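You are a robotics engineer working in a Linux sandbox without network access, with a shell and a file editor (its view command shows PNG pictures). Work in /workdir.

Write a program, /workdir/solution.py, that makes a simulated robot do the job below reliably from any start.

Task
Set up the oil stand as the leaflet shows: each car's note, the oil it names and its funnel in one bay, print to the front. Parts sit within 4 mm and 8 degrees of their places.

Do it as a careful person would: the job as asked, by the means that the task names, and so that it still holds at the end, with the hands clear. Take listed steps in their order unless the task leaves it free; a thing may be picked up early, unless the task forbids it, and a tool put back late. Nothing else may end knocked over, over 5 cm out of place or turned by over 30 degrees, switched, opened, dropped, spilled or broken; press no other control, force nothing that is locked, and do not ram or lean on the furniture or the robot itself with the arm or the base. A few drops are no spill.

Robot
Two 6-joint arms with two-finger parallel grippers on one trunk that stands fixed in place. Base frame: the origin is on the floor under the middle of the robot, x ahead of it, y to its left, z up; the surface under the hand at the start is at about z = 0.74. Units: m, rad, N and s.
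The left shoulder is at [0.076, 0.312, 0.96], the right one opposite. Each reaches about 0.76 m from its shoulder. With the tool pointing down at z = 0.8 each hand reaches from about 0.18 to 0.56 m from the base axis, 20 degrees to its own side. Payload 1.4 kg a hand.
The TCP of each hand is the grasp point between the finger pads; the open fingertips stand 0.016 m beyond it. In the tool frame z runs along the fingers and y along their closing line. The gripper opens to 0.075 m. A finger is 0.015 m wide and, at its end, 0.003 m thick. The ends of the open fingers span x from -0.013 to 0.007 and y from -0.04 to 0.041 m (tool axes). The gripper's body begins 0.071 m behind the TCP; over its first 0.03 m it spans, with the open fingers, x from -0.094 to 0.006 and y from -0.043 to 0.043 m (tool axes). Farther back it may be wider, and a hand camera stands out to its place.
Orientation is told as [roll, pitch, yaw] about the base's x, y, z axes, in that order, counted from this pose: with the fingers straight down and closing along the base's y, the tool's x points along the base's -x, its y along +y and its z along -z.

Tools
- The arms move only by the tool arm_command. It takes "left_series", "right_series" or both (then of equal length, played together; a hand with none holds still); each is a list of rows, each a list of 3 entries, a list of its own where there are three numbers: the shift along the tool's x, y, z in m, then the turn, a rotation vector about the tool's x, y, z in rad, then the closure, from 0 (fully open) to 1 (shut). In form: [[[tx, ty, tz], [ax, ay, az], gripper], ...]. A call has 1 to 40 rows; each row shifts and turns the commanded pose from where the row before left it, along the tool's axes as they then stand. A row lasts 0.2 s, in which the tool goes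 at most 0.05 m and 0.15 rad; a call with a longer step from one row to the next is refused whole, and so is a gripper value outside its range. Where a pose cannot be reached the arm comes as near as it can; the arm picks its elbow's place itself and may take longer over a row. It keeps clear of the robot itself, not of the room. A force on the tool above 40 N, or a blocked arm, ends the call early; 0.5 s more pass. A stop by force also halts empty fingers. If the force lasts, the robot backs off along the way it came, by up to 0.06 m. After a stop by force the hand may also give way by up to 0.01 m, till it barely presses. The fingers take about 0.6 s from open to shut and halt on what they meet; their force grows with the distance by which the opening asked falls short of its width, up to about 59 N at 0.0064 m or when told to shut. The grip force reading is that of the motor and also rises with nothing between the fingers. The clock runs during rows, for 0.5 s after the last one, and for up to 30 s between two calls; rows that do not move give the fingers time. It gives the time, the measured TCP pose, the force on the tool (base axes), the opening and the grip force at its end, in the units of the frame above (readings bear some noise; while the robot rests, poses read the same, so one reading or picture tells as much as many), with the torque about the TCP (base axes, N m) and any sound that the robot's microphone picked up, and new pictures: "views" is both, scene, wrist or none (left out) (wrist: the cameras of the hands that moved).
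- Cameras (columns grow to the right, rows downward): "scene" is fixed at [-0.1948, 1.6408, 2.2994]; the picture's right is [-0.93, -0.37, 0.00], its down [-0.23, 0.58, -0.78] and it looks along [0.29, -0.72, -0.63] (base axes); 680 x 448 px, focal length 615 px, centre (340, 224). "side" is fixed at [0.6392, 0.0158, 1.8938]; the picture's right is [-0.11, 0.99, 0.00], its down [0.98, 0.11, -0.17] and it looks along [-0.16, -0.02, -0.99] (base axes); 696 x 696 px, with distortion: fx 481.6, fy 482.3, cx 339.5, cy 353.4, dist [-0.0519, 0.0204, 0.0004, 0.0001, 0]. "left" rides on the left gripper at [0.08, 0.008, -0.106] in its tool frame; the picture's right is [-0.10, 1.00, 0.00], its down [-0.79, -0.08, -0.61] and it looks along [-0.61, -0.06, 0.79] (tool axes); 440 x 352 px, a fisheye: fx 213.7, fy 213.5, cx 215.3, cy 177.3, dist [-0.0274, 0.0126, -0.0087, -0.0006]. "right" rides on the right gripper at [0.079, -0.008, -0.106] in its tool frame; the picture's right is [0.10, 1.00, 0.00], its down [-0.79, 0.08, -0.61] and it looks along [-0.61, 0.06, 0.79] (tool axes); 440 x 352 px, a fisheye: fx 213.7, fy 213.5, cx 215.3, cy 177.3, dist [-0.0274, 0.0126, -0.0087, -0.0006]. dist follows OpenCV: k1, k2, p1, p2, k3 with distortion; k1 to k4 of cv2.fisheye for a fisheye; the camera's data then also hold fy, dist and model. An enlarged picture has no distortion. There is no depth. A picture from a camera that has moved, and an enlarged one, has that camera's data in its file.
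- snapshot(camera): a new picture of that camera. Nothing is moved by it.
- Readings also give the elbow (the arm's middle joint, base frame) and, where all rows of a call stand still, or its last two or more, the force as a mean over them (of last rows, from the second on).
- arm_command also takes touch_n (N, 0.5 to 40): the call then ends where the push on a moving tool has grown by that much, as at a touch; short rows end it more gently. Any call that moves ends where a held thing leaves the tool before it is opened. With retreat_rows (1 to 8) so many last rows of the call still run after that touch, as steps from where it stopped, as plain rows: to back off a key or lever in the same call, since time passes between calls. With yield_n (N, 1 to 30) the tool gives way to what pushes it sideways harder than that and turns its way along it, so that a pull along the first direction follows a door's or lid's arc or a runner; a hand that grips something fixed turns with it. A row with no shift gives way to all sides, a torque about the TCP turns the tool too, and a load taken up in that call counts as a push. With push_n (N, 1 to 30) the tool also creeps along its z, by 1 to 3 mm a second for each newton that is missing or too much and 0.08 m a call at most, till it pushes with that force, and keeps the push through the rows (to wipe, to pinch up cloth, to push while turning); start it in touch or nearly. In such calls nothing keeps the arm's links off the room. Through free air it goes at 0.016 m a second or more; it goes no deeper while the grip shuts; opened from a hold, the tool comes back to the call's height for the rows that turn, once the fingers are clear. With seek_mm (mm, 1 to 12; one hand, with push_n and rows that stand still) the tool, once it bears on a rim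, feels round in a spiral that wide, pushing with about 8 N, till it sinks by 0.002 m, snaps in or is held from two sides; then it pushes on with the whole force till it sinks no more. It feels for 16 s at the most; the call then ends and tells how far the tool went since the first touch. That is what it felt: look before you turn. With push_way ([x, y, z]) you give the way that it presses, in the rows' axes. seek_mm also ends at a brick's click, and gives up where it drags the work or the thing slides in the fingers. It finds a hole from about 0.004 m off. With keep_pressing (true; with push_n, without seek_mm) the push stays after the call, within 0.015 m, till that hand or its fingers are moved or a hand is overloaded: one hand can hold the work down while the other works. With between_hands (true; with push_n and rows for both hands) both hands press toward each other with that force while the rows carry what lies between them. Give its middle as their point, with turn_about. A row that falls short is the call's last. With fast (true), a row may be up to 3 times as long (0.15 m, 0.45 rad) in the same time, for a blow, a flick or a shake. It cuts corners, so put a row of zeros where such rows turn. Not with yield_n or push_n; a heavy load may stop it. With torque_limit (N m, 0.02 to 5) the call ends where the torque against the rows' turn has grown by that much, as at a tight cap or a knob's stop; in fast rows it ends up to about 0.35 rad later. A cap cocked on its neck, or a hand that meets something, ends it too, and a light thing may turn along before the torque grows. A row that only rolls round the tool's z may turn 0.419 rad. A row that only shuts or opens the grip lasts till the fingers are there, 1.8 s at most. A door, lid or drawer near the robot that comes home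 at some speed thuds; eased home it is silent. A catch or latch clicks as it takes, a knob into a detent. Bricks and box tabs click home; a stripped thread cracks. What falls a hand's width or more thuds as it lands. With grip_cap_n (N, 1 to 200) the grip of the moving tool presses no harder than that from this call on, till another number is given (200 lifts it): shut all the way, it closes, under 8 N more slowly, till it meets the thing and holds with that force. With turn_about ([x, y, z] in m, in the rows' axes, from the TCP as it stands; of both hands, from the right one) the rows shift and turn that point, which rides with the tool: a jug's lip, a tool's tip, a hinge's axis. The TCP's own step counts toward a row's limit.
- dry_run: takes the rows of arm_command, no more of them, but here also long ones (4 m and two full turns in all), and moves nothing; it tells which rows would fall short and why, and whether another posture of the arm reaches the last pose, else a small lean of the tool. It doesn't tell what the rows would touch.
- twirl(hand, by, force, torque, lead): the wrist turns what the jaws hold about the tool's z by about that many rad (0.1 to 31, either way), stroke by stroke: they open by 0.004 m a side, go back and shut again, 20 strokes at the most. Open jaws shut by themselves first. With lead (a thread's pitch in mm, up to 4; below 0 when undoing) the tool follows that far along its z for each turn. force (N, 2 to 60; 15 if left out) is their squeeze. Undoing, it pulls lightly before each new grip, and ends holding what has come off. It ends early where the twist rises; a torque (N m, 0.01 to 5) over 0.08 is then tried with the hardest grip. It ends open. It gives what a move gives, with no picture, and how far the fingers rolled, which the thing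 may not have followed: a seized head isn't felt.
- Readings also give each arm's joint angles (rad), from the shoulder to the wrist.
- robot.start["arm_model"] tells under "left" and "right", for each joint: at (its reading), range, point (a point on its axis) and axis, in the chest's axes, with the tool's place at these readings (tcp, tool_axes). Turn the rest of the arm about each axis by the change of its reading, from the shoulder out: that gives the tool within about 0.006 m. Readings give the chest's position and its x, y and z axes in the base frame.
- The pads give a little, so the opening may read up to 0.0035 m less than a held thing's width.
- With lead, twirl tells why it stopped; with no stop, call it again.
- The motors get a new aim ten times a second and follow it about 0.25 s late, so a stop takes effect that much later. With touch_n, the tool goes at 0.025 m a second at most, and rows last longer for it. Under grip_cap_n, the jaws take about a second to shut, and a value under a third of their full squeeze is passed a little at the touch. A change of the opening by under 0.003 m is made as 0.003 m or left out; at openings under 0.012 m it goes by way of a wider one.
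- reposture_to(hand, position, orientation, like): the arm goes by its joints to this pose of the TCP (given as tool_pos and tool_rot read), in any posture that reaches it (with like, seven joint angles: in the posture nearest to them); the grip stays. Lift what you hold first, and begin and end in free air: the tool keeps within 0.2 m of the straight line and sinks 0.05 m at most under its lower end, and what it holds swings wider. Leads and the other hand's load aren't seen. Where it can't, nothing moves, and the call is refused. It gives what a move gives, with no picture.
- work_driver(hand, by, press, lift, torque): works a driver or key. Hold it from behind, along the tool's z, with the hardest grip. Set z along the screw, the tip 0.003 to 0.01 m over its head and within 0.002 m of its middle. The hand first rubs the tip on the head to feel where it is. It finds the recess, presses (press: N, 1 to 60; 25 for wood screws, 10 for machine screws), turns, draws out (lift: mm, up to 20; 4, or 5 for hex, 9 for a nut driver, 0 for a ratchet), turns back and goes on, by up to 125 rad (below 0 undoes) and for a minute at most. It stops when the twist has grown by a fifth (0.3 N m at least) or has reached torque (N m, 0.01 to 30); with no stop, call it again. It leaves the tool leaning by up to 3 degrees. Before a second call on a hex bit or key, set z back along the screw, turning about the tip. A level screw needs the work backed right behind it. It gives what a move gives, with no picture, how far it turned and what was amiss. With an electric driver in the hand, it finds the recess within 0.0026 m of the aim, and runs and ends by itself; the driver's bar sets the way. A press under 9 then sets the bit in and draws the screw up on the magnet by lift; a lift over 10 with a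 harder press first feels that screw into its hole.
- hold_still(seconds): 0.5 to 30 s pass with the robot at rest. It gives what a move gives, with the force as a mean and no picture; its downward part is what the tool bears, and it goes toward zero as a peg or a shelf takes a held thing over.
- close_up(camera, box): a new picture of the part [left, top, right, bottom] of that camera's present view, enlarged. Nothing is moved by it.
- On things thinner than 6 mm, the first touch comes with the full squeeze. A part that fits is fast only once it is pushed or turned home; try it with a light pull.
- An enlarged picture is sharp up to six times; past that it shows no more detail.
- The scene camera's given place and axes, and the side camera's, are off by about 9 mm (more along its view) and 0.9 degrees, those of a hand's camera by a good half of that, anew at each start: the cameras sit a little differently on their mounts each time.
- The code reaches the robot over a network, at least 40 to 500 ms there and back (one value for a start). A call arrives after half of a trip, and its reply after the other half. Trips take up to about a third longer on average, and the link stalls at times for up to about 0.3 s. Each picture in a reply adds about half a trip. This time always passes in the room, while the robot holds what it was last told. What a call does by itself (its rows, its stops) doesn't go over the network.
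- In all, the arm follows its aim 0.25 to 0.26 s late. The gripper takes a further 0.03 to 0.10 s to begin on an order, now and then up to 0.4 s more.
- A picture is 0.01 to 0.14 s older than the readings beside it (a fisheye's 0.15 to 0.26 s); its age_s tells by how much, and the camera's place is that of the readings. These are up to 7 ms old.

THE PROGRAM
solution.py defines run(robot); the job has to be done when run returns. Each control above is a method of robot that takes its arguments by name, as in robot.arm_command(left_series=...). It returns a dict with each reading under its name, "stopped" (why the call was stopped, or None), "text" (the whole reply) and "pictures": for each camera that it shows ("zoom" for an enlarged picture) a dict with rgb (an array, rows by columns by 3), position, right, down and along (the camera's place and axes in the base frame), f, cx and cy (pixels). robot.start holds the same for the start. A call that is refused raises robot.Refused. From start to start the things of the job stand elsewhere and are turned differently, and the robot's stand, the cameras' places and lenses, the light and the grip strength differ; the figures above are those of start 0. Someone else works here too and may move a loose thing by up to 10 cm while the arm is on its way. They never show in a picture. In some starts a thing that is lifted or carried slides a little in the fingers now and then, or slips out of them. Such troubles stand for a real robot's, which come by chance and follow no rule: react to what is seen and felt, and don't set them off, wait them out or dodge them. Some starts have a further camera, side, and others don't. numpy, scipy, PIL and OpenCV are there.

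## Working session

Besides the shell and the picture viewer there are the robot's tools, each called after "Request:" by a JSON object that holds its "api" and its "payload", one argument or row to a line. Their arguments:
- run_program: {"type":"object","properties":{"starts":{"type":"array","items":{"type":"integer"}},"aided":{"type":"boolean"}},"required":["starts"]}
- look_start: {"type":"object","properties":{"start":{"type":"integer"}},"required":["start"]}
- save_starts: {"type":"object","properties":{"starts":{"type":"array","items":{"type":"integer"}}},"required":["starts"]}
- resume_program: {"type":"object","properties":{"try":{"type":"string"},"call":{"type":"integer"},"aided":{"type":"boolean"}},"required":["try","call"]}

Start 0 reads:
clock: 0.0
left_tool_pos: [0.2472, 0.4803, 1.0116]
left_tool_rot: [0.017, 0.003, 0.006]
left_contact_force: [-0.3, 0.4, 0.0]
left_torque: [-0.01, -0.02, -0.01]
left_gripper_width: 0.0751
left_grasp_force: 0.0
left_joint angles: [-0.654, 0.079, 0.0, 1.618, 1.436, 1.587, -0.649]
left_elbow: [0.092, 0.3249, 1.2229]
right_tool_pos: [0.2755, -0.4463, 1.0098]
right_tool_rot: [-0.021, -0.005, -0.001]
right_contact_force: [-1.0, 0.9, -0.6]
right_torque: [-0.01, 0.03, -0.02]
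right_gripper_width: 0.0751
right_grasp_force: 0.1
right_joint angles: [-0.504, 0.091, 0.0, 1.611, 1.426, 1.587, -0.504]
right_elbow: [0.098, -0.3208, 1.2229]
chest position: [0.0002, 0.0, 0.9599]
chest axes: [[1.0, 0.0, 0.0], [0.0, 1.0, 0.0], [0.0, 0.0, 1.0]]
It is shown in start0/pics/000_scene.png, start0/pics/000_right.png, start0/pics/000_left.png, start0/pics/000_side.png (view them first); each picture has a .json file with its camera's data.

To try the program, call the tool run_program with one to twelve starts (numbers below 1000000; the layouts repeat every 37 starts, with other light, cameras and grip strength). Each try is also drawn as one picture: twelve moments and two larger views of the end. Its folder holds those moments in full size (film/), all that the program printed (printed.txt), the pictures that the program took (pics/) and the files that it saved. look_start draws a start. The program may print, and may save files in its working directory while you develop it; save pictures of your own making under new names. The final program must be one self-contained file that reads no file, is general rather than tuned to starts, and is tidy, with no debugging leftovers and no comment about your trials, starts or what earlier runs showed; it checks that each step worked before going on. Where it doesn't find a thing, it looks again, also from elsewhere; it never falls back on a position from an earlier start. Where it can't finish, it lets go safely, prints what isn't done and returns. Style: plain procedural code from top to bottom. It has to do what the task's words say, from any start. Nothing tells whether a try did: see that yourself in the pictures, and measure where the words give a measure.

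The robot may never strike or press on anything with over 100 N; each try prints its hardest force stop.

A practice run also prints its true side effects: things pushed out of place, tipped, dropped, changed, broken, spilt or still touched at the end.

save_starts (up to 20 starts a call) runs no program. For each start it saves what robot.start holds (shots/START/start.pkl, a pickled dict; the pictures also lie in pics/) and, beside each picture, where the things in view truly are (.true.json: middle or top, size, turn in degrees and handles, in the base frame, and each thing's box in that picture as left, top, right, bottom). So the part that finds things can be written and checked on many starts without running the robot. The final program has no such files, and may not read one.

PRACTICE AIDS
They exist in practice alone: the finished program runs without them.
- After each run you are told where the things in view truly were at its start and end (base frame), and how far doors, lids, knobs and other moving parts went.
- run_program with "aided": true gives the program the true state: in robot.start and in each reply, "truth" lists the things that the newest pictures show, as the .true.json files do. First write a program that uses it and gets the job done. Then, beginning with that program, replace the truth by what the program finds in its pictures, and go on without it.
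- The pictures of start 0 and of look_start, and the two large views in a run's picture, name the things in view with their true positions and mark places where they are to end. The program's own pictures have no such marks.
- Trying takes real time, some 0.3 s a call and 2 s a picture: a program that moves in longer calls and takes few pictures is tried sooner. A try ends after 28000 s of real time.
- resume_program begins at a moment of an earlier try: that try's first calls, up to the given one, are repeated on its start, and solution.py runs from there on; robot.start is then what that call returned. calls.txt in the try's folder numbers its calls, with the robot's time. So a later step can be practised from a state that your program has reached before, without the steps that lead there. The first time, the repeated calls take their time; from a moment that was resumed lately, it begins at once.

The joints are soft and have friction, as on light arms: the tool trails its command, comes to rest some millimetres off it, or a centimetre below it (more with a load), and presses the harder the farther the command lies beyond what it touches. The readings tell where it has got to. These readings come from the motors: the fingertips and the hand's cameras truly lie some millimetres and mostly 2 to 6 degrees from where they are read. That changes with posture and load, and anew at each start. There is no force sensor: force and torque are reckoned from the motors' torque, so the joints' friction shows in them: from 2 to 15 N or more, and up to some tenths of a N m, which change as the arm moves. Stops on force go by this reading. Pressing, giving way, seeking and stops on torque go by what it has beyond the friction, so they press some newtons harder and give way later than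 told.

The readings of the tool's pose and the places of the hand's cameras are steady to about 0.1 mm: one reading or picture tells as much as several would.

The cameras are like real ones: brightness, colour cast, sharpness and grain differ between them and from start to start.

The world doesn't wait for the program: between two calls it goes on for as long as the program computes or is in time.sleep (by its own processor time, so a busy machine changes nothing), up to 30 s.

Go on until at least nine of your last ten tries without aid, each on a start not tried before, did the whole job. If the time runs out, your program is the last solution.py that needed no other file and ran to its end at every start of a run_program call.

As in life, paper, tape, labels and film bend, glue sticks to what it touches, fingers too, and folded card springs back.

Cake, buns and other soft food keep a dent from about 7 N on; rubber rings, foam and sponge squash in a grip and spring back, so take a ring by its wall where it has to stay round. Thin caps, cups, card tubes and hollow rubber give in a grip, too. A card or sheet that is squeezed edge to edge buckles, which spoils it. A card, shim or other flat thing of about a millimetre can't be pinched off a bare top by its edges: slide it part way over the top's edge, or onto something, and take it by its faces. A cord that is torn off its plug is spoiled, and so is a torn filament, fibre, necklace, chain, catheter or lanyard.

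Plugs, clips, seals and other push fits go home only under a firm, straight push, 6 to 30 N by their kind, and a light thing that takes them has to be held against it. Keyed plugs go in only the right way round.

```bash
cd /workdir; ls -laR . | head -100; cat start0/pics/*.json
```

```text
.:
total 16
drwxr-xr-x  4 agent agent 4096 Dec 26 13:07 .
drwxr-xr-x 22 root  root  4096 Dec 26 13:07 ..
drwxr-xr-x  2 agent agent 4096 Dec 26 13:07 pics
drwxr-xr-x  3 agent agent 4096 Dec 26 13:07 start0

./pics:
total 8
drwxr-xr-x 2 agent agent 4096 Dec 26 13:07 .
drwxr-xr-x 4 agent agent 4096 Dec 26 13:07 ..

./start0:
total 12
drwxr-xr-x 3 agent agent 4096 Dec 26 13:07 .
drwxr-xr-x 4 agent agent 4096 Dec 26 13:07 ..
drwxr-xr-x 2 agent agent 4096 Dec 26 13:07 pics

./start0/pics:
total 1628
drwxr-xr-x 2 agent agent   4096 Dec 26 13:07 .
drwxr-xr-x 3 agent agent   4096 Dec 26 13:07 ..
-rw-r--r-- 1 agent agent    275 Jan  1  1970 000_left.json
-rw-r--r-- 1 agent agent 212516 Jan  1  1970 000_left.png
-rw-r--r-- 1 agent agent    277 Jan  1  1970 000_right.json
-rw-r--r-- 1 agent agent 256185 Jan  1  1970 000_right.png
-rw-r--r-- 1 agent agent    199 Jan  1  1970 000_scene.json
-rw-r--r-- 1 agent agent 486856 Jan  1  1970 000_scene.png
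-rw-r--r-- 1 agent agent    276 Jan  1  1970 000_side.json
-rw-r--r-- 1 agent agent 681883 Jan  1  1970 000_side.png
{"position": [0.1686, 0.486, 1.1189], "right": [0.0932, 0.9955, 0.0175], "down": [0.7902, -0.0847, 0.607], "along": [0.6057, -0.0427, -0.7945], "f": 213.7, "cx": 215.3, "cy": 177.3, "fy": 213.5, "dist": [-0.0274, 0.0126, -0.0087, -0.0006], "model": "fisheye", "age_s": 0.203}{"position": [0.1961, -0.4522, 1.1159], "right": [-0.0963, 0.9951, -0.021], "down": [0.7851, 0.0889, 0.6129], "along": [0.6118, 0.0425, -0.7898], "f": 213.7, "cx": 215.3, "cy": 177.3, "fy": 213.5, "dist": [-0.0274, 0.0126, -0.0087, -0.0006], "model": "fisheye", "age_s": 0.231}{"position": [-0.1948, 1.6408, 2.2994], "right": [-0.9287, -0.371, 0.0], "down": [-0.2327, 0.5826, -0.7787], "along": [0.2889, -0.7232, -0.6274], "f": 615.4, "cx": 340.0, "cy": 224.0, "age_s": 0.057}{"position": [0.6392, 0.0158, 1.8938], "right": [-0.1112, 0.9938, 0.0], "down": [0.9802, 0.1097, -0.1651], "along": [-0.1641, -0.0184, -0.9863], "f": 481.6, "cx": 339.5, "cy": 353.4, "fy": 482.3, "dist": [-0.0519, 0.0204, 0.0004, 0.0001, 0], "model": "radial", "age_s": 0.069}
```

View /workdir/start0/pics/000_scene.png

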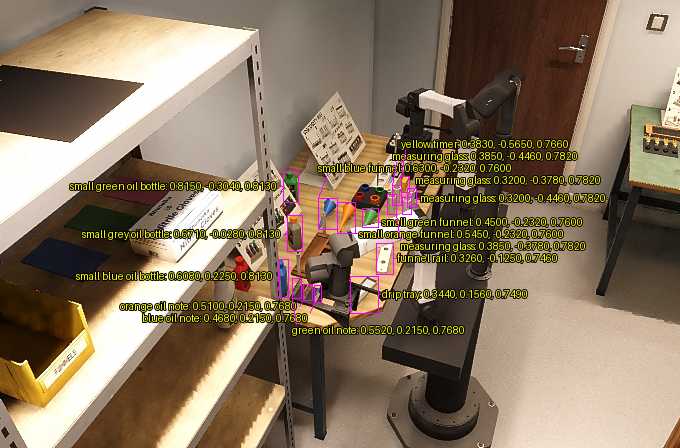

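View /workdir/start0/pics/000_side.png

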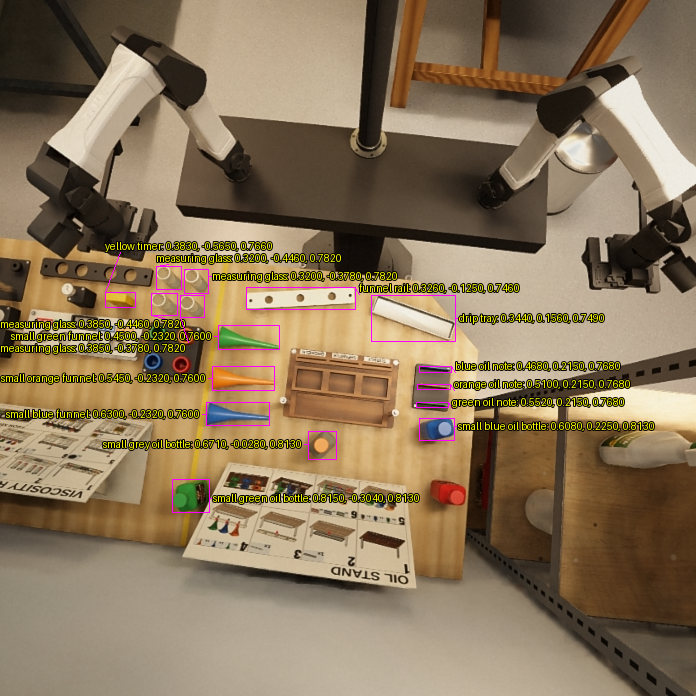

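View /workdir/start0/pics/000_left.png

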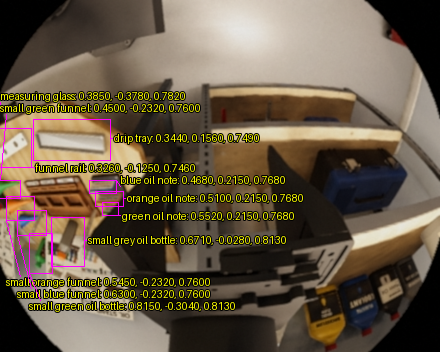

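View /workdir/start0/pics/000_right.png

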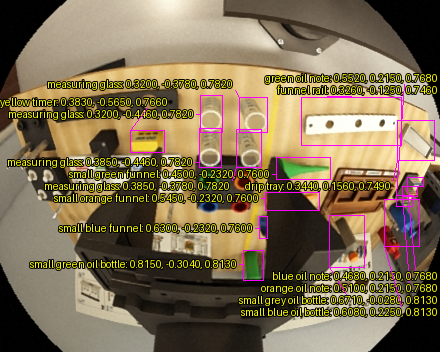

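Request:
{"api": "save_starts", "payload": {
  "starts": [0,1,2,3,4,5,6,7,8,9,10,11,12,13,14,15,16,17,18,19]
}}

```text
shots/0: start.pkl, pics/000_scene.true.json, pics/000_right.true.json, pics/000_left.true.json, pics/000_side.true.json
shots/1: start.pkl, pics/000_scene.true.json, pics/000_right.true.json, pics/000_left.true.json, pics/000_side.true.json
shots/2: start.pkl, pics/000_scene.true.json, pics/000_right.true.json, pics/000_left.true.json, pics/000_side.true.json
shots/3: start.pkl, pics/000_scene.true.json, pics/000_right.true.json, pics/000_left.true.json, pics/000_side.true.json
shots/4: start.pkl, pics/000_scene.true.json, pics/000_right.true.json, pics/000_left.true.json, pics/000_side.true.json
shots/5: start.pkl, pics/000_scene.true.json, pics/000_right.true.json, pics/000_left.true.json, pics/000_side.true.json
shots/6: start.pkl, pics/000_scene.true.json, pics/000_right.true.json, pics/000_left.true.json, pics/000_side.true.json
shots/7: start.pkl, pics/000_scene.true.json, pics/000_right.true.json, pics/000_left.true.json, pics/000_side.true.json
shots/8: start.pkl, pics/000_scene.true.json, pics/000_right.true.json, pics/000_left.true.json, pics/000_side.true.json
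shots/9: start.pkl, pics/000_scene.true.json, pics/000_right.true.json, pics/000_left.true.json, pics/000_side.true.json
shots/10: start.pkl, pics/000_scene.true.json, pics/000_right.true.json, pics/000_left.true.json, pics/000_side.true.json
shots/11: start.pkl, pics/000_scene.true.json, pics/000_right.true.json, pics/000_left.true.json, pics/000_side.true.json
shots/12: start.pkl, pics/000_scene.true.json, pics/000_right.true.json, pics/000_left.true.json, pics/000_side.true.json
shots/13: start.pkl, pics/000_scene.true.json, pics/000_right.true.json, pics/000_left.true.json, pics/000_side.true.json
shots/14: start.pkl, pics/000_scene.true.json, pics/000_right.true.json, pics/000_left.true.json, pics/000_side.true.json
shots/15: start.pkl, pics/000_scene.true.json, pics/000_right.true.json, pics/000_left.true.json, pics/000_side.true.json
shots/16: start.pkl, pics/000_scene.true.json, pics/000_right.true.json, pics/000_left.true.json, pics/000_side.true.json
shots/17: start.pkl, pics/000_scene.true.json, pics/000_right.true.json, pics/000_left.true.json, pics/000_side.true.json
shots/18: start.pkl, pics/000_scene.true.json, pics/000_right.true.json, pics/000_left.true.json, pics/000_side.true.json
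shots/19: start.pkl, pics/000_scene.true.json, pics/000_right.true.json, pics/000_left.true.json, pics/000_side.true.json
```

```bash
cd /workdir; ls -R shots | head -40; nproc; free -g; python -c "import cv2,scipy,numpy;print(cv2.__version__,scipy.__version__,numpy.__version__)"; pip list 2>/dev/null
```

```text
shots:
0
1
10
11
12
13
14
15
16
17
18
19
2
3
4
5
6
7
8
9

shots/0:
pics
start.pkl

shots/0/pics:
000_left.json
000_left.png
000_left.true.json
000_right.json
000_right.png
000_right.true.json
000_scene.json
000_scene.png
000_scene.true.json
000_side.json
000_side.png
000_side.true.json

2
               total        used        free      shared  buff/cache   available
Mem:               3           0           3           0           0           3
Swap:              0           0           0
4.12.0 1.16.1 2.3.5
```

```bash
cd /workdir; python -c "
import pickle,json
d=pickle.load(open('shots/0/start.pkl','rb'))
def sh(x,i=0):
    for k,v in x.items():
        if isinstance(v,dict): print(' '*i+k); sh(v,i+2)
        elif hasattr(v,'shape'): print(' '*i+k,v.shape)
        else: print(' '*i+k,v)
sh(d)
"; cat shots/0/pics/000_side.true.json
```

```text
stopped None
text clock: 0.0
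left_tool_pos: [0.2472, 0.4803, 1.0116]
left_tool_rot: [0.017, 0.003, 0.006]
left_contact_force: [-0.3, 0.4, 0.0]
left_torque: [-0.01, -0.02, -0.01]
left_gripper_width: 0.0751
left_grasp_force: 0.0
left_joint angles: [-0.654, 0.079, 0.0, 1.618, 1.436, 1.587, -0.649]
left_elbow: [0.092, 0.3249, 1.2229]
right_tool_pos: [0.2755, -0.4463, 1.0098]
right_tool_rot: [-0.021, -0.005, -0.001]
right_contact_force: [-1.0, 0.9, -0.6]
right_torque: [-0.01, 0.03, -0.02]
right_gripper_width: 0.0751
right_grasp_force: 0.1
right_joint angles: [-0.504, 0.091, 0.0, 1.611, 1.426, 1.587, -0.504]
right_elbow: [0.098, -0.3208, 1.2229]
chest position: [0.0002, 0.0, 0.9599]
chest axes: [[1.0, 0.0, 0.0], [0.0, 1.0, 0.0], [0.0, 0.0, 1.0]]
clock 0.0
left_tool_pos [0.2472, 0.4803, 1.0116]
left_tool_rot [0.017, 0.003, 0.006]
left_contact_force [-0.3, 0.4, 0.0]
left_torque [-0.01, -0.02, -0.01]
left_gripper_width 0.0751
left_grasp_force 0.0
left_joint angles [-0.654, 0.079, 0.0, 1.618, 1.436, 1.587, -0.649]
left_elbow [0.092, 0.3249, 1.2229]
right_tool_pos [0.2755, -0.4463, 1.0098]
right_tool_rot [-0.021, -0.005, -0.001]
right_contact_force [-1.0, 0.9, -0.6]
right_torque [-0.01, 0.03, -0.02]
right_gripper_width 0.0751
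right_grasp_force 0.1
right_joint angles [-0.504, 0.091, 0.0, 1.611, 1.426, 1.587, -0.504]
right_elbow [0.098, -0.3208, 1.2229]
chest position [0.0002, 0.0, 0.9599]
chest axes [[1.0, 0.0, 0.0], [0.0, 1.0, 0.0], [0.0, 0.0, 1.0]]
pictures
  scene
    position (3,)
    right (3,)
    down (3,)
    along (3,)
    f 615.4
    cx 340.0
    cy 224.0
    age_s 0.057
    rgb (448, 680, 3)
  right
    position (3,)
    right (3,)
    down (3,)
    along (3,)
    f 213.7
    cx 215.3
    cy 177.3
    fy 213.5
    dist (4,)
    model fisheye
    age_s 0.231
    rgb (352, 440, 3)
  left
    position (3,)
    right (3,)
    down (3,)
    along (3,)
    f 213.7
    cx 215.3
    cy 177.3
    fy 213.5
    dist (4,)
    model fisheye
    age_s 0.203
    rgb (352, 440, 3)
  side
    position (3,)
    right (3,)
    down (3,)
    along (3,)
    f 481.6
    cx 339.5
    cy 353.4
    fy 482.3
    dist (5,)
    model radial
    age_s 0.069
    rgb (696, 696, 3)
arm_model
  left
    at [-0.65415, 0.07906, 0.0, 1.61844, 1.43588, 1.58738, -0.64926]
    range [[-2.58309, 3.01942], [-1.53589, 2.05949], [0.0, 0.0], [0.03491, 3.05433], [-1.53589, 1.53589], [0.03491, 3.10669], [-2.05949, 2.05949]]
    point [[0.06, 0.3, -0.0409], [0.0759, 0.3121, 0.0], [0.0759, 0.3121, 0.0], [0.0924, 0.3248, 0.2632], [0.2913, 0.4773, 0.2917], [0.3231, 0.5018, 0.2181], [0.2917, 0.4784, 0.1824]]
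    axis [[0.0, 0.0, -1.0], [-0.6085, 0.7936, 0.0], [0.0, 0.0, 0.0], [-0.6085, 0.7936, 0.0], [-0.6085, 0.7936, 0.0], [0.7935, 0.6085, 0.0082], [0.0035, -0.0181, 0.9998]]
    slides [False, False, False, False, False, False, False]
    tcp [0.2472, 0.4805, 0.0516]
    tool_axes [[-1.0, -0.005, 0.0035], [-0.0049, 0.9998, 0.0182], [-0.0035, 0.0181, -0.9998]]
  right
    at [-0.50475, 0.09041, 0.0, 1.61094, 1.42628, 1.58668, -0.5037]
    range [[-2.58309, 3.01942], [-1.53589, 2.05949], [0.0, 0.0], [0.03491, 3.05433], [-1.53589, 1.53589], [0.03491, 3.10669], [-2.05949, 2.05949]]
    point [[0.06, -0.3, -0.0409], [0.0775, -0.3097, 0.0], [0.0775, -0.3097, 0.0], [0.0984, -0.3212, 0.2629], [0.3178, -0.4424, 0.2905], [0.3533, -0.4621, 0.217], [0.3189, -0.4437, 0.1812]]
    axis [[0.0, 0.0, 1.0], [0.4836, 0.8753, 0.0], [0.0, 0.0, 0.0], [0.4836, 0.8753, 0.0], [0.4836, 0.8753, 0.0], [-0.8752, 0.4836, -0.0138], [0.0044, -0.0206, -0.9998]]
    slides [False, False, False, False, False, False, False]
    tcp [0.2755, -0.4463, 0.05]
    tool_axes [[-1.0, 0.0011, -0.0044], [0.0012, 0.9998, -0.0206], [0.0044, -0.0206, -0.9998]]
{"time_s": 0.0, "things": [{"name": "drip tray", "centre": [0.344, 0.156, 0.749], "size": [0.205, 0.049, 0.018], "yaw": -104.0, "tilt": 0, "foot_top_z": [0.74, 0.758], "box": [371, 295, 455, 341]}, {"name": "funnel rail", "centre": [0.326, -0.125, 0.746], "size": [0.266, 0.04, 0.012], "yaw": -81.0, "tilt": 0, "foot_top_z": [0.74, 0.752], "box": [246, 287, 355, 309]}, {"name": "orange oil note", "centre": [0.51, 0.215, 0.768], "size": [0.068, 0.002, 0.048], "yaw": -90.0, "tilt": 0, "foot_top_z": [0.744, 0.792], "box": [417, 384, 450, 389]}, {"name": "small grey oil bottle", "centre": [0.671, -0.028, 0.813], "size": [0.058, 0.042, 0.146], "yaw": 142.0, "tilt": 0, "foot_top_z":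 [0.74, 0.886], "box": [308, 431, 336, 459]}, {"name": "small orange funnel", "centre": [0.545, -0.232, 0.76], "size": [0.066, 0.056, 0.142], "yaw": 33.0, "tilt": 81, "foot_top_z": [0.71, 0.81], "box": [212, 366, 274, 390]}, {"name": "blue oil note", "centre": [0.468, 0.215, 0.768], "size": [0.068, 0.002, 0.048], "yaw": -90.0, "tilt": 0, "foot_top_z": [0.744, 0.792], "box": [419, 366, 451, 372]}, {"name": "small blue oil bottle", "centre": [0.608, 0.225, 0.813], "size": [0.058, 0.042, 0.146], "yaw": 108.0, "tilt": 0, "foot_top_z": [0.74, 0.886], "box": [419, 418, 454, 440]}, {"name": "small blue funnel", "centre": [0.63, -0.232, 0.76], "size": [0.066, 0.056, 0.142], "yaw": 33.0, "tilt": 81, "foot_top_z": [0.71, 0.81], "box": [206, 402, 269, 425]}, {"name": "green oil note", "centre": [0.552, 0.215, 0.768], "size": [0.068, 0.002, 0.048], "yaw": -90.0, "tilt": 0, "foot_top_z": [0.744, 0.792], "box": [416, 402, 448, 407]}, {"name": "small green oil bottle", "centre": [0.815, -0.304, 0.813], "size": [0.058, 0.042, 0.146], "yaw": -165.0, "tilt": 0, "foot_top_z": [0.74, 0.886], "box": [172, 479, 209, 512]}, {"name": "small green funnel", "centre": [0.45, -0.232, 0.76], "size": [0.066, 0.056, 0.142], "yaw": 147.0, "tilt": 81, "foot_top_z": [0.71, 0.81], "box": [218, 325, 279, 349]}, {"name": "measuring glass", "centre": [0.32, -0.446, 0.782], "size": [0.032, 0.032, 0.084], "yaw": -90.0, "tilt": 0, "foot_top_z": [0.74, 0.824], "box": [156, 266, 181, 289]}, {"name": "measuring glass", "centre": [0.32, -0.378, 0.782], "size": [0.032, 0.032, 0.084], "yaw": -90.0, "tilt": 0, "foot_top_z": [0.74, 0.824], "box": [184, 269, 208, 293]}, {"name": "measuring glass", "centre": [0.385, -0.446, 0.782], "size": [0.032, 0.032, 0.084], "yaw": -90.0, "tilt": 0, "foot_top_z": [0.74, 0.824], "box":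 [151, 293, 177, 315]}, {"name": "measuring glass", "centre": [0.385, -0.378, 0.782], "size": [0.032, 0.032, 0.084], "yaw": -90.0, "tilt": 0, "foot_top_z": [0.74, 0.824], "box": [180, 295, 204, 317]}, {"name": "yellow timer", "centre": [0.383, -0.565, 0.766], "size": [0.052, 0.02, 0.052], "yaw": -90.0, "tilt": 0, "foot_top_z": [0.74, 0.792], "box": [105, 292, 135, 307]}]}
```

Request:
{"api": "save_starts", "payload": {
  "starts": [20,21,22,23,24,25,26,27,28,29,30,31,32,33,34,35,36]
}}

```text
shots/20: start.pkl, pics/000_scene.true.json, pics/000_right.true.json, pics/000_left.true.json, pics/000_side.true.json
shots/21: start.pkl, pics/000_scene.true.json, pics/000_right.true.json, pics/000_left.true.json, pics/000_side.true.json
shots/22: start.pkl, pics/000_scene.true.json, pics/000_right.true.json, pics/000_left.true.json, pics/000_side.true.json
shots/23: start.pkl, pics/000_scene.true.json, pics/000_right.true.json, pics/000_left.true.json, pics/000_side.true.json
shots/24: start.pkl, pics/000_scene.true.json, pics/000_right.true.json, pics/000_left.true.json, pics/000_side.true.json
shots/25: start.pkl, pics/000_scene.true.json, pics/000_right.true.json, pics/000_left.true.json, pics/000_side.true.json
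shots/26: start.pkl, pics/000_scene.true.json, pics/000_right.true.json, pics/000_left.true.json, pics/000_side.true.json
shots/27: start.pkl, pics/000_scene.true.json, pics/000_right.true.json, pics/000_left.true.json, pics/000_side.true.json
shots/28: start.pkl, pics/000_scene.true.json, pics/000_right.true.json, pics/000_left.true.json, pics/000_side.true.json
shots/29: start.pkl, pics/000_scene.true.json, pics/000_right.true.json, pics/000_left.true.json, pics/000_side.true.json
shots/30: start.pkl, pics/000_scene.true.json, pics/000_right.true.json, pics/000_left.true.json, pics/000_side.true.json
shots/31: start.pkl, pics/000_scene.true.json, pics/000_right.true.json, pics/000_left.true.json, pics/000_side.true.json
shots/32: start.pkl, pics/000_scene.true.json, pics/000_right.true.json, pics/000_left.true.json, pics/000_side.true.json
shots/33: start.pkl, pics/000_scene.true.json, pics/000_right.true.json, pics/000_left.true.json, pics/000_side.true.json
shots/34: start.pkl, pics/000_scene.true.json, pics/000_right.true.json, pics/000_left.true.json, pics/000_side.true.json
shots/35: start.pkl, pics/000_scene.true.json, pics/000_right.true.json, pics/000_left.true.json, pics/000_side.true.json
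shots/36: start.pkl, pics/000_scene.true.json, pics/000_right.true.json, pics/000_left.true.json, pics/000_side.true.json
```

```bash
cd /workdir; cat > solution.py <<'E'
import numpy as np
from PIL import Image
def run(robot):
    r=robot.close_up(camera="side", box=[180,455,420,595])
    p=r["pictures"]["zoom"]; print({k:v for k,v in p.items() if k!='rgb'}, p['rgb'].shape)
    for b in ([185,460,305,580],[300,470,420,590],[275,330,410,440],[365,285,465,350],[240,275,365,320],[400,355,470,450],[200,315,290,430]):
        r=robot.close_up(camera="side", box=b)
        print(r["text"], r["pictures"]["zoom"]['rgb'].shape)
    r=robot.close_up(camera="scene", box=[260,160,420,330])
    r=robot.close_up(camera="right", box=[280,100,440,300])
    r=robot.close_up(camera="left", box=[0,100,140,300])
E
python -c "
import pickle,json
import numpy as np
from PIL import Image
ims=[]
for s in range(37):
    d=pickle.load(open(f'shots/{s}/start.pkl','rb'))
    print(s,{k:v['rgb'].shape for k,v in d['pictures'].items()}, d['left_tool_pos'], d['right_tool_pos'],d['chest position'], np.round(d['pictures']['scene']['position'],2), np.round(d['pictures']['side']['position'],2) if 'side' in d['pictures'] else None)
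"
```

```text
0 {'scene': (448, 680, 3), 'right': (352, 440, 3), 'left': (352, 440, 3), 'side': (696, 696, 3)} [0.2472, 0.4803, 1.0116] [0.2755, -0.4463, 1.0098] [0.0002, 0.0, 0.9599] [-0.19  1.64  2.3 ] [0.64 0.02 1.89]
1 {'scene': (448, 680, 3), 'right': (352, 440, 3), 'left': (352, 440, 3), 'side': (696, 696, 3)} [0.2883, 0.1668, 1.0122] [0.2619, -0.0747, 1.0108] [-0.0001, -0.0001, 0.9599] [ 0.52 -0.59  1.49] [ 0.11 -0.17  1.72]
2 {'scene': (448, 680, 3), 'right': (352, 440, 3), 'left': (352, 440, 3), 'side': (696, 696, 3)} [0.2952, 0.1572, 1.0122] [0.2643, -0.4629, 1.0111] [-0.0002, 0.0001, 0.96] [0.13 0.56 1.91] [ 0.23 -0.25  1.78]
3 {'scene': (448, 680, 3), 'right': (352, 440, 3), 'left': (352, 440, 3), 'side': (696, 696, 3)} [0.3197, 0.2322, 1.0122] [0.2683, -0.0371, 1.0108] [-0.0001, -0.0, 0.9601] [ 0.7  -0.23  1.63] [-0.33  0.73  2.24]
4 {'scene': (448, 680, 3), 'right': (352, 440, 3), 'left': (352, 440, 3), 'side': (696, 696, 3)} [0.2885, 0.1692, 1.0122] [0.2691, -0.4525, 1.0099] [0.0001, 0.0001, 0.96] [ 0.64 -0.69  1.53] [ 0.02 -0.39  2.08]
5 {'scene': (448, 680, 3), 'right': (352, 440, 3), 'left': (352, 440, 3), 'side': (696, 696, 3)} [0.2388, 0.4892, 1.0113] [0.2824, -0.435, 1.0107] [0.0, -0.0, 0.9599] [ 0.68 -0.79  1.91] [0.23 0.01 1.87]
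6 {'scene': (448, 680, 3), 'right': (352, 440, 3), 'left': (352, 440, 3), 'side': (696, 696, 3)} [0.2359, 0.4903, 1.0117] [0.2845, -0.4332, 1.009] [0.0, 0.0, 0.9601] [0.27 0.61 1.67] [0.11 0.1  2.2 ]
7 {'scene': (448, 680, 3), 'right': (352, 440, 3), 'left': (352, 440, 3), 'side': (696, 696, 3)} [0.2496, 0.4702, 1.0342] [0.274, -0.4524, 1.0102] [0.0, 0.0, 0.9599] [ 0.71 -0.47  1.65] [ 0.18 -0.13  1.85]
8 {'scene': (448, 680, 3), 'right': (352, 440, 3), 'left': (352, 440, 3), 'side': (696, 696, 3)} [0.2049, 0.5023, 1.0124] [0.2573, -0.4664, 1.0104] [0.0, 0.0, 0.96] [0.05 0.48 1.72] [ 0.11 -0.21  1.84]
9 {'scene': (448, 680, 3), 'right': (352, 440, 3), 'left': (352, 440, 3), 'side': (696, 696, 3)} [0.2413, 0.4871, 1.0122] [0.282, -0.4364, 1.01] [0.0002, 0.0001, 0.9601] [ 0.3  -0.65  1.6 ] [ 0.23 -0.04  1.87]
10 {'scene': (448, 680, 3), 'right': (352, 440, 3), 'left': (352, 440, 3), 'side': (696, 696, 3)} [0.2674, 0.4605, 1.0102] [0.2594, -0.4703, 1.0107] [-0.0001, 0.0001, 0.96] [ 0.31 -0.65  1.64] [0.21 0.05 1.87]
11 {'scene': (448, 680, 3), 'right': (352, 440, 3), 'left': (352, 440, 3), 'side': (696, 696, 3)} [0.2385, 0.4892, 1.0115] [0.2829, -0.4356, 1.0094] [-0.0001, -0.0001, 0.9598] [ 0.36 -0.75  1.5 ] [ 0.12 -0.26  2.18]
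12 {'scene': (448, 680, 3), 'right': (352, 440, 3), 'left': (352, 440, 3), 'side': (696, 696, 3)} [0.2719, 0.454, 1.009] [0.2518, -0.4739, 1.0099] [-0.0, -0.0, 0.96] [0.14 0.47 1.7 ] [ 0.18 -0.16  1.84]
13 {'scene': (448, 680, 3), 'right': (352, 440, 3), 'left': (352, 440, 3), 'side': (696, 696, 3)} [0.2817, 0.1818, 1.0122] [0.2875, -0.4254, 1.0099] [0.0, -0.0, 0.96] [-0.25  0.76  2.18] [ 0.38 -0.31  1.77]
14 {'scene': (448, 680, 3), 'right': (352, 440, 3), 'left': (352, 440, 3), 'side': (696, 696, 3)} [0.2588, 0.4637, 1.0101] [0.2656, -0.4638, 1.0114] [-0.0, -0.0001, 0.9599] [0.71 0.56 1.62] [-0.31  0.9   2.17]
15 {'scene': (448, 680, 3), 'right': (352, 440, 3), 'left': (352, 440, 3), 'side': (696, 696, 3)} [0.3204, 0.2332, 1.0121] [0.2858, -0.4285, 1.0108] [-0.0001, -0.0001, 0.9601] [ 0.76 -0.69  1.47] [ 0.25 -0.33  1.78]
16 {'scene': (448, 680, 3), 'right': (352, 440, 3), 'left': (352, 440, 3), 'side': (696, 696, 3)} [0.2134, 0.5081, 1.0123] [0.272, -0.0265, 1.0113] [-0.0, -0.0, 0.9601] [-0.22  0.67  1.89] [ 0.19 -0.11  1.79]
17 {'scene': (448, 680, 3), 'right': (352, 440, 3), 'left': (352, 440, 3), 'side': (696, 696, 3)} [0.2823, 0.178, 1.0124] [0.284, -0.4324, 1.0095] [-0.0, -0.0001, 0.96] [ 0.68 -0.72  1.4 ] [ 0.22 -0.15  1.79]
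18 {'scene': (448, 680, 3), 'right': (352, 440, 3), 'left': (352, 440, 3), 'side': (696, 696, 3)} [0.2336, 0.4935, 1.012] [0.2696, -0.0419, 1.0116] [0.0, -0.0002, 0.96] [ 0.27 -0.58  1.49] [0.24 0.01 1.81]
19 {'scene': (448, 680, 3), 'right': (352, 440, 3), 'left': (352, 440, 3), 'side': (696, 696, 3)} [0.2401, 0.4872, 1.0108] [0.2815, -0.4331, 1.0103] [0.0001, 0.0001, 0.9599] [ 0.49 -0.67  1.57] [ 0.24 -0.08  1.86]
20 {'scene': (448, 680, 3), 'right': (352, 440, 3), 'left': (352, 440, 3), 'side': (696, 696, 3)} [0.2653, 0.4562, 1.01] [0.2586, -0.4696, 1.01] [0.0001, -0.0001, 0.9601] [ 0.67 -0.75  1.47] [0.19 0.08 1.85]
21 {'scene': (448, 680, 3), 'right': (352, 440, 3), 'left': (352, 440, 3), 'side': (696, 696, 3)} [0.2825, 0.1789, 1.0125] [0.2659, -0.0586, 1.0116] [0.0, -0.0, 0.96] [-0.01  0.66  1.38] [ 0.54 -0.17  1.77]
22 {'scene': (448, 680, 3), 'right': (352, 440, 3), 'left': (352, 440, 3), 'side': (696, 696, 3)} [0.2961, 0.1562, 1.0125] [0.2685, -0.0461, 1.0113] [-0.0, -0.0001, 0.9601] [0.15 0.69 1.36] [0.45 0.14 1.76]
23 {'scene': (448, 680, 3), 'right': (352, 440, 3), 'left': (352, 440, 3), 'side': (696, 696, 3)} [0.2176, 0.505, 1.0119] [0.2934, -0.4109, 1.0102] [0.0002, -0.0, 0.96] [ 0.11 -0.45  1.68] [0.11 0.12 1.83]
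24 {'scene': (448, 680, 3), 'right': (352, 440, 3), 'left': (352, 440, 3), 'side': (696, 696, 3)} [0.2936, 0.1566, 1.0127] [0.28, -0.4389, 1.0106] [0.0002, 0.0001, 0.9599] [0.01 0.9  1.61] [0.53 0.08 1.79]
25 {'scene': (448, 680, 3), 'right': (352, 440, 3), 'left': (352, 440, 3), 'side': (696, 696, 3)} [0.2805, 0.1821, 1.0123] [0.288, -0.4253, 1.0085] [0.0001, -0.0001, 0.9599] [-0.37 -0.81  2.17] [ 0.2  -0.32  1.74]
26 {'scene': (448, 680, 3), 'right': (352, 440, 3), 'left': (352, 440, 3), 'side': (696, 696, 3)} [0.2639, 0.459, 1.0105] [0.2612, -0.4689, 1.0112] [0.0, 0.0003, 0.96] [ 0.68 -0.58  1.64] [-0.05 -0.15  2.14]
27 {'scene': (448, 680, 3), 'right': (352, 440, 3), 'left': (352, 440, 3), 'side': (696, 696, 3)} [0.3188, 0.2339, 1.0122] [0.2692, -0.0281, 1.0103] [0.0, 0.0, 0.9601] [ 0.44 -0.58  1.39] [ 0.21 -0.12  1.72]
28 {'scene': (448, 680, 3), 'right': (352, 440, 3), 'left': (352, 440, 3), 'side': (696, 696, 3)} [0.2831, 0.1778, 1.0121] [0.2688, -0.0465, 1.0105] [-0.0001, 0.0, 0.9599] [ 0.07 -0.96  1.58] [ 0.47 -0.1   1.77]
29 {'scene': (448, 680, 3), 'right': (352, 440, 3), 'left': (352, 440, 3), 'side': (696, 696, 3)} [0.2932, 0.1637, 1.0116] [0.2657, -0.0546, 1.0118] [0.0001, -0.0001, 0.9601] [ 0.67 -0.62  1.4 ] [-0.1  -1.24  1.8 ]
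30 {'scene': (448, 680, 3), 'right': (352, 440, 3), 'left': (352, 440, 3), 'side': (696, 696, 3)} [0.215, 0.5118, 1.0131] [0.2808, -0.0159, 1.0089] [0.0, 0.0, 0.9601] [ 0.12 -0.91  1.55] [0.54 0.14 1.85]
31 {'scene': (448, 680, 3), 'right': (352, 440, 3), 'left': (352, 440, 3), 'side': (696, 696, 3)} [0.2833, 0.1773, 1.0124] [0.272, -0.0427, 1.0113] [-0.0001, 0.0001, 0.9599] [ 0.53 -0.58  1.47] [ 0.17 -0.18  1.73]
32 {'scene': (448, 680, 3), 'right': (352, 440, 3), 'left': (352, 440, 3), 'side': (696, 696, 3)} [0.2516, 0.4779, 1.0117] [0.2727, -0.4485, 1.0091] [0.0, 0.0, 0.9601] [0.3  0.61 1.67] [0.1  0.3  2.16]
33 {'scene': (448, 680, 3), 'right': (352, 440, 3), 'left': (352, 440, 3), 'side': (696, 696, 3)} [0.2375, 0.4833, 1.011] [0.2812, -0.4363, 1.0095] [-0.0, 0.0, 0.96] [ 0.59 -0.73  1.42] [ 0.1  -0.    1.83]
34 {'scene': (448, 680, 3), 'right': (352, 440, 3), 'left': (352, 440, 3), 'side': (696, 696, 3)} [0.3161, 0.2372, 1.012] [0.2863, -0.4286, 1.0099] [0.0, 0.0, 0.96] [ 0.71 -0.61  1.57] [ 0.11 -0.29  1.77]
35 {'scene': (448, 680, 3), 'right': (352, 440, 3), 'left': (352, 440, 3), 'side': (696, 696, 3)} [0.2504, 0.4783, 1.0108] [0.2727, -0.4479, 1.0108] [-0.0, 0.0, 0.9601] [ 0.78 -0.64  1.51] [ 0.18 -0.1   1.85]
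36 {'scene': (448, 680, 3), 'right': (352, 440, 3), 'left': (352, 440, 3), 'side': (696, 696, 3)} [0.3072, 0.1293, 1.0124] [0.2632, -0.0747, 1.0116] [0.0001, -0.0, 0.9599] [ 0.11 -0.68  1.36] [0.64 0.03 1.69]
```

Request:
{"api": "run_program", "payload": {
  "starts": [0]
}}

```text
start 0: the program ran to its end; ended at 5 s after 11 calls; force stops 0; side effects: none; picture: runs/003_start0/film.png
truly, at the start (base frame, m): drip tray middle [0.344, 0.156, 0.749], turned -104.0 degrees; funnel rail middle [0.326, -0.125, 0.746], turned -81.0 degrees; orange oil note middle [0.51, 0.215, 0.768], turned -90.0 degrees; small grey oil bottle middle [0.671, -0.028, 0.813], turned 142.0 degrees; small orange funnel middle [0.545, -0.232, 0.76], turned 33.0 degrees; blue oil note middle [0.468, 0.215, 0.768], turned -90.0 degrees; small blue oil bottle middle [0.608, 0.225, 0.813], turned 108.0 degrees; small blue funnel middle [0.63, -0.232, 0.76], turned 33.0 degrees; green oil note middle [0.552, 0.215, 0.768], turned -90.0 degrees; small green oil bottle middle [0.815, -0.304, 0.813], turned -165.0 degrees; small green funnel middle [0.45, -0.232, 0.76], turned 147.0 degrees; measuring glass middle [0.32, -0.446, 0.782], turned -90.0 degrees; measuring glass middle [0.32, -0.378, 0.782], turned -90.0 degrees; measuring glass middle [0.385, -0.446, 0.782], turned -90.0 degrees; measuring glass middle [0.385, -0.378, 0.782], turned -90.0 degrees; yellow timer middle [0.383, -0.565, 0.766], turned -90.0 degrees
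truly, at the end (base frame, m): drip tray middle [0.344, 0.156, 0.749], turned -104.0 degrees; funnel rail middle [0.326, -0.125, 0.746], turned -81.0 degrees; orange oil note middle [0.51, 0.215, 0.768], turned -90.0 degrees; small grey oil bottle middle [0.671, -0.028, 0.813], turned 142.0 degrees; small orange funnel middle [0.545, -0.232, 0.76], turned 33.0 degrees; blue oil note middle [0.468, 0.215, 0.768], turned -90.0 degrees; small blue oil bottle middle [0.608, 0.225, 0.813], turned 108.0 degrees; small blue funnel middle [0.63, -0.232, 0.76], turned 33.0 degrees; green oil note middle [0.552, 0.215, 0.768], turned -90.0 degrees; small green oil bottle middle [0.815, -0.304, 0.813], turned -165.0 degrees; small green funnel middle [0.45, -0.232, 0.76], turned 147.0 degrees; measuring glass middle [0.32, -0.446, 0.782], turned -90.0 degrees; measuring glass middle [0.32, -0.378, 0.782], turned -90.0 degrees; measuring glass middle [0.385, -0.446, 0.782], turned -90.0 degrees; measuring glass middle [0.385, -0.378, 0.782], turned -90.0 degrees; yellow timer middle [0.383, -0.565, 0.766], turned -90.0 degrees
{'position': array([0.6392, 0.0158, 1.8938]), 'right': array([-0.1112,  0.9938,  0.    ]), 'down': array([ 0.9802,  0.1097, -0.1651]), 'along': array([-0.1641, -0.0184, -0.9863]), 'f': 1375.6, 'cx': 463.0, 'cy': -147.4, 'age_s': 0.069} (696, 696, 3)
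5.67 times; it has an f, cx and cy of its own (696, 696, 3)
5.69 times; it has an f, cx and cy of its own (696, 696, 3)
5.14 times; it has an f, cx and cy of its own (696, 696, 3)
6.92 times; it has an f, cx and cy of its own (696, 696, 3)
5.55 times; it has an f, cx and cy of its own (696, 696, 3)
7.30 times; it has an f, cx and cy of its own (696, 696, 3)
6.03 times; it has an f, cx and cy of its own (696, 696, 3)
```

```bash
cd /workdir; ls -R runs/003_start0; cat runs/003_start0/calls.txt; ls runs
```

```text
runs/003_start0:
calls.txt
film
film.png
pics
printed.txt
solution.py

runs/003_start0/film:
00_0s.png
01_0s.png
02_0s.png
03_0s.png
04_0s.png
05_0s.png
06_5s.png
07_5s.png
08_5s.png
09_5s.png
10_5s.png
11_5s.png

runs/003_start0/pics:
000_left.json
000_left.png
000_right.json
000_right.png
000_scene.json
000_scene.png
000_side.json
000_side.png
001_zoom.json
001_zoom.png
002_zoom.json
002_zoom.png
003_zoom.json
003_zoom.png
004_zoom.json
004_zoom.png
005_zoom.json
005_zoom.png
006_zoom.json
006_zoom.png
007_zoom.json
007_zoom.png
008_zoom.json
008_zoom.png
009_zoom.json
009_zoom.png
010_zoom.json
010_zoom.png
011_zoom.json
011_zoom.png
1 0.2 s close_up
2 0.7 s close_up
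3 1.1 s close_up
4 1.6 s close_up
5 2.0 s close_up
6 2.4 s close_up
7 2.8 s close_up
8 3.3 s close_up
9 3.7 s close_up
10 4.1 s close_up
11 4.6 s close_up
003_start0
```

```bash
cd /workdir; mkdir -p v; python -c "
from PIL import Image
p='runs/003_start0/pics/'
a=Image.open(p+'003_zoom.png').rotate(180);b=Image.open(p+'002_zoom.png').rotate(180)
o=Image.new('RGB',(1392,696));o.paste(a,(0,0));o.paste(b,(696,0));o.save('v/a.png')
o=Image.new('RGB',(1392,1392))
for i,k in enumerate([4,5,6,7]): o.paste(Image.open(p+f'00{k}_zoom.png'),(696*(i%2),696*(i//2)))
o.save('v/b.png')
"
```

```text
(no output)
```

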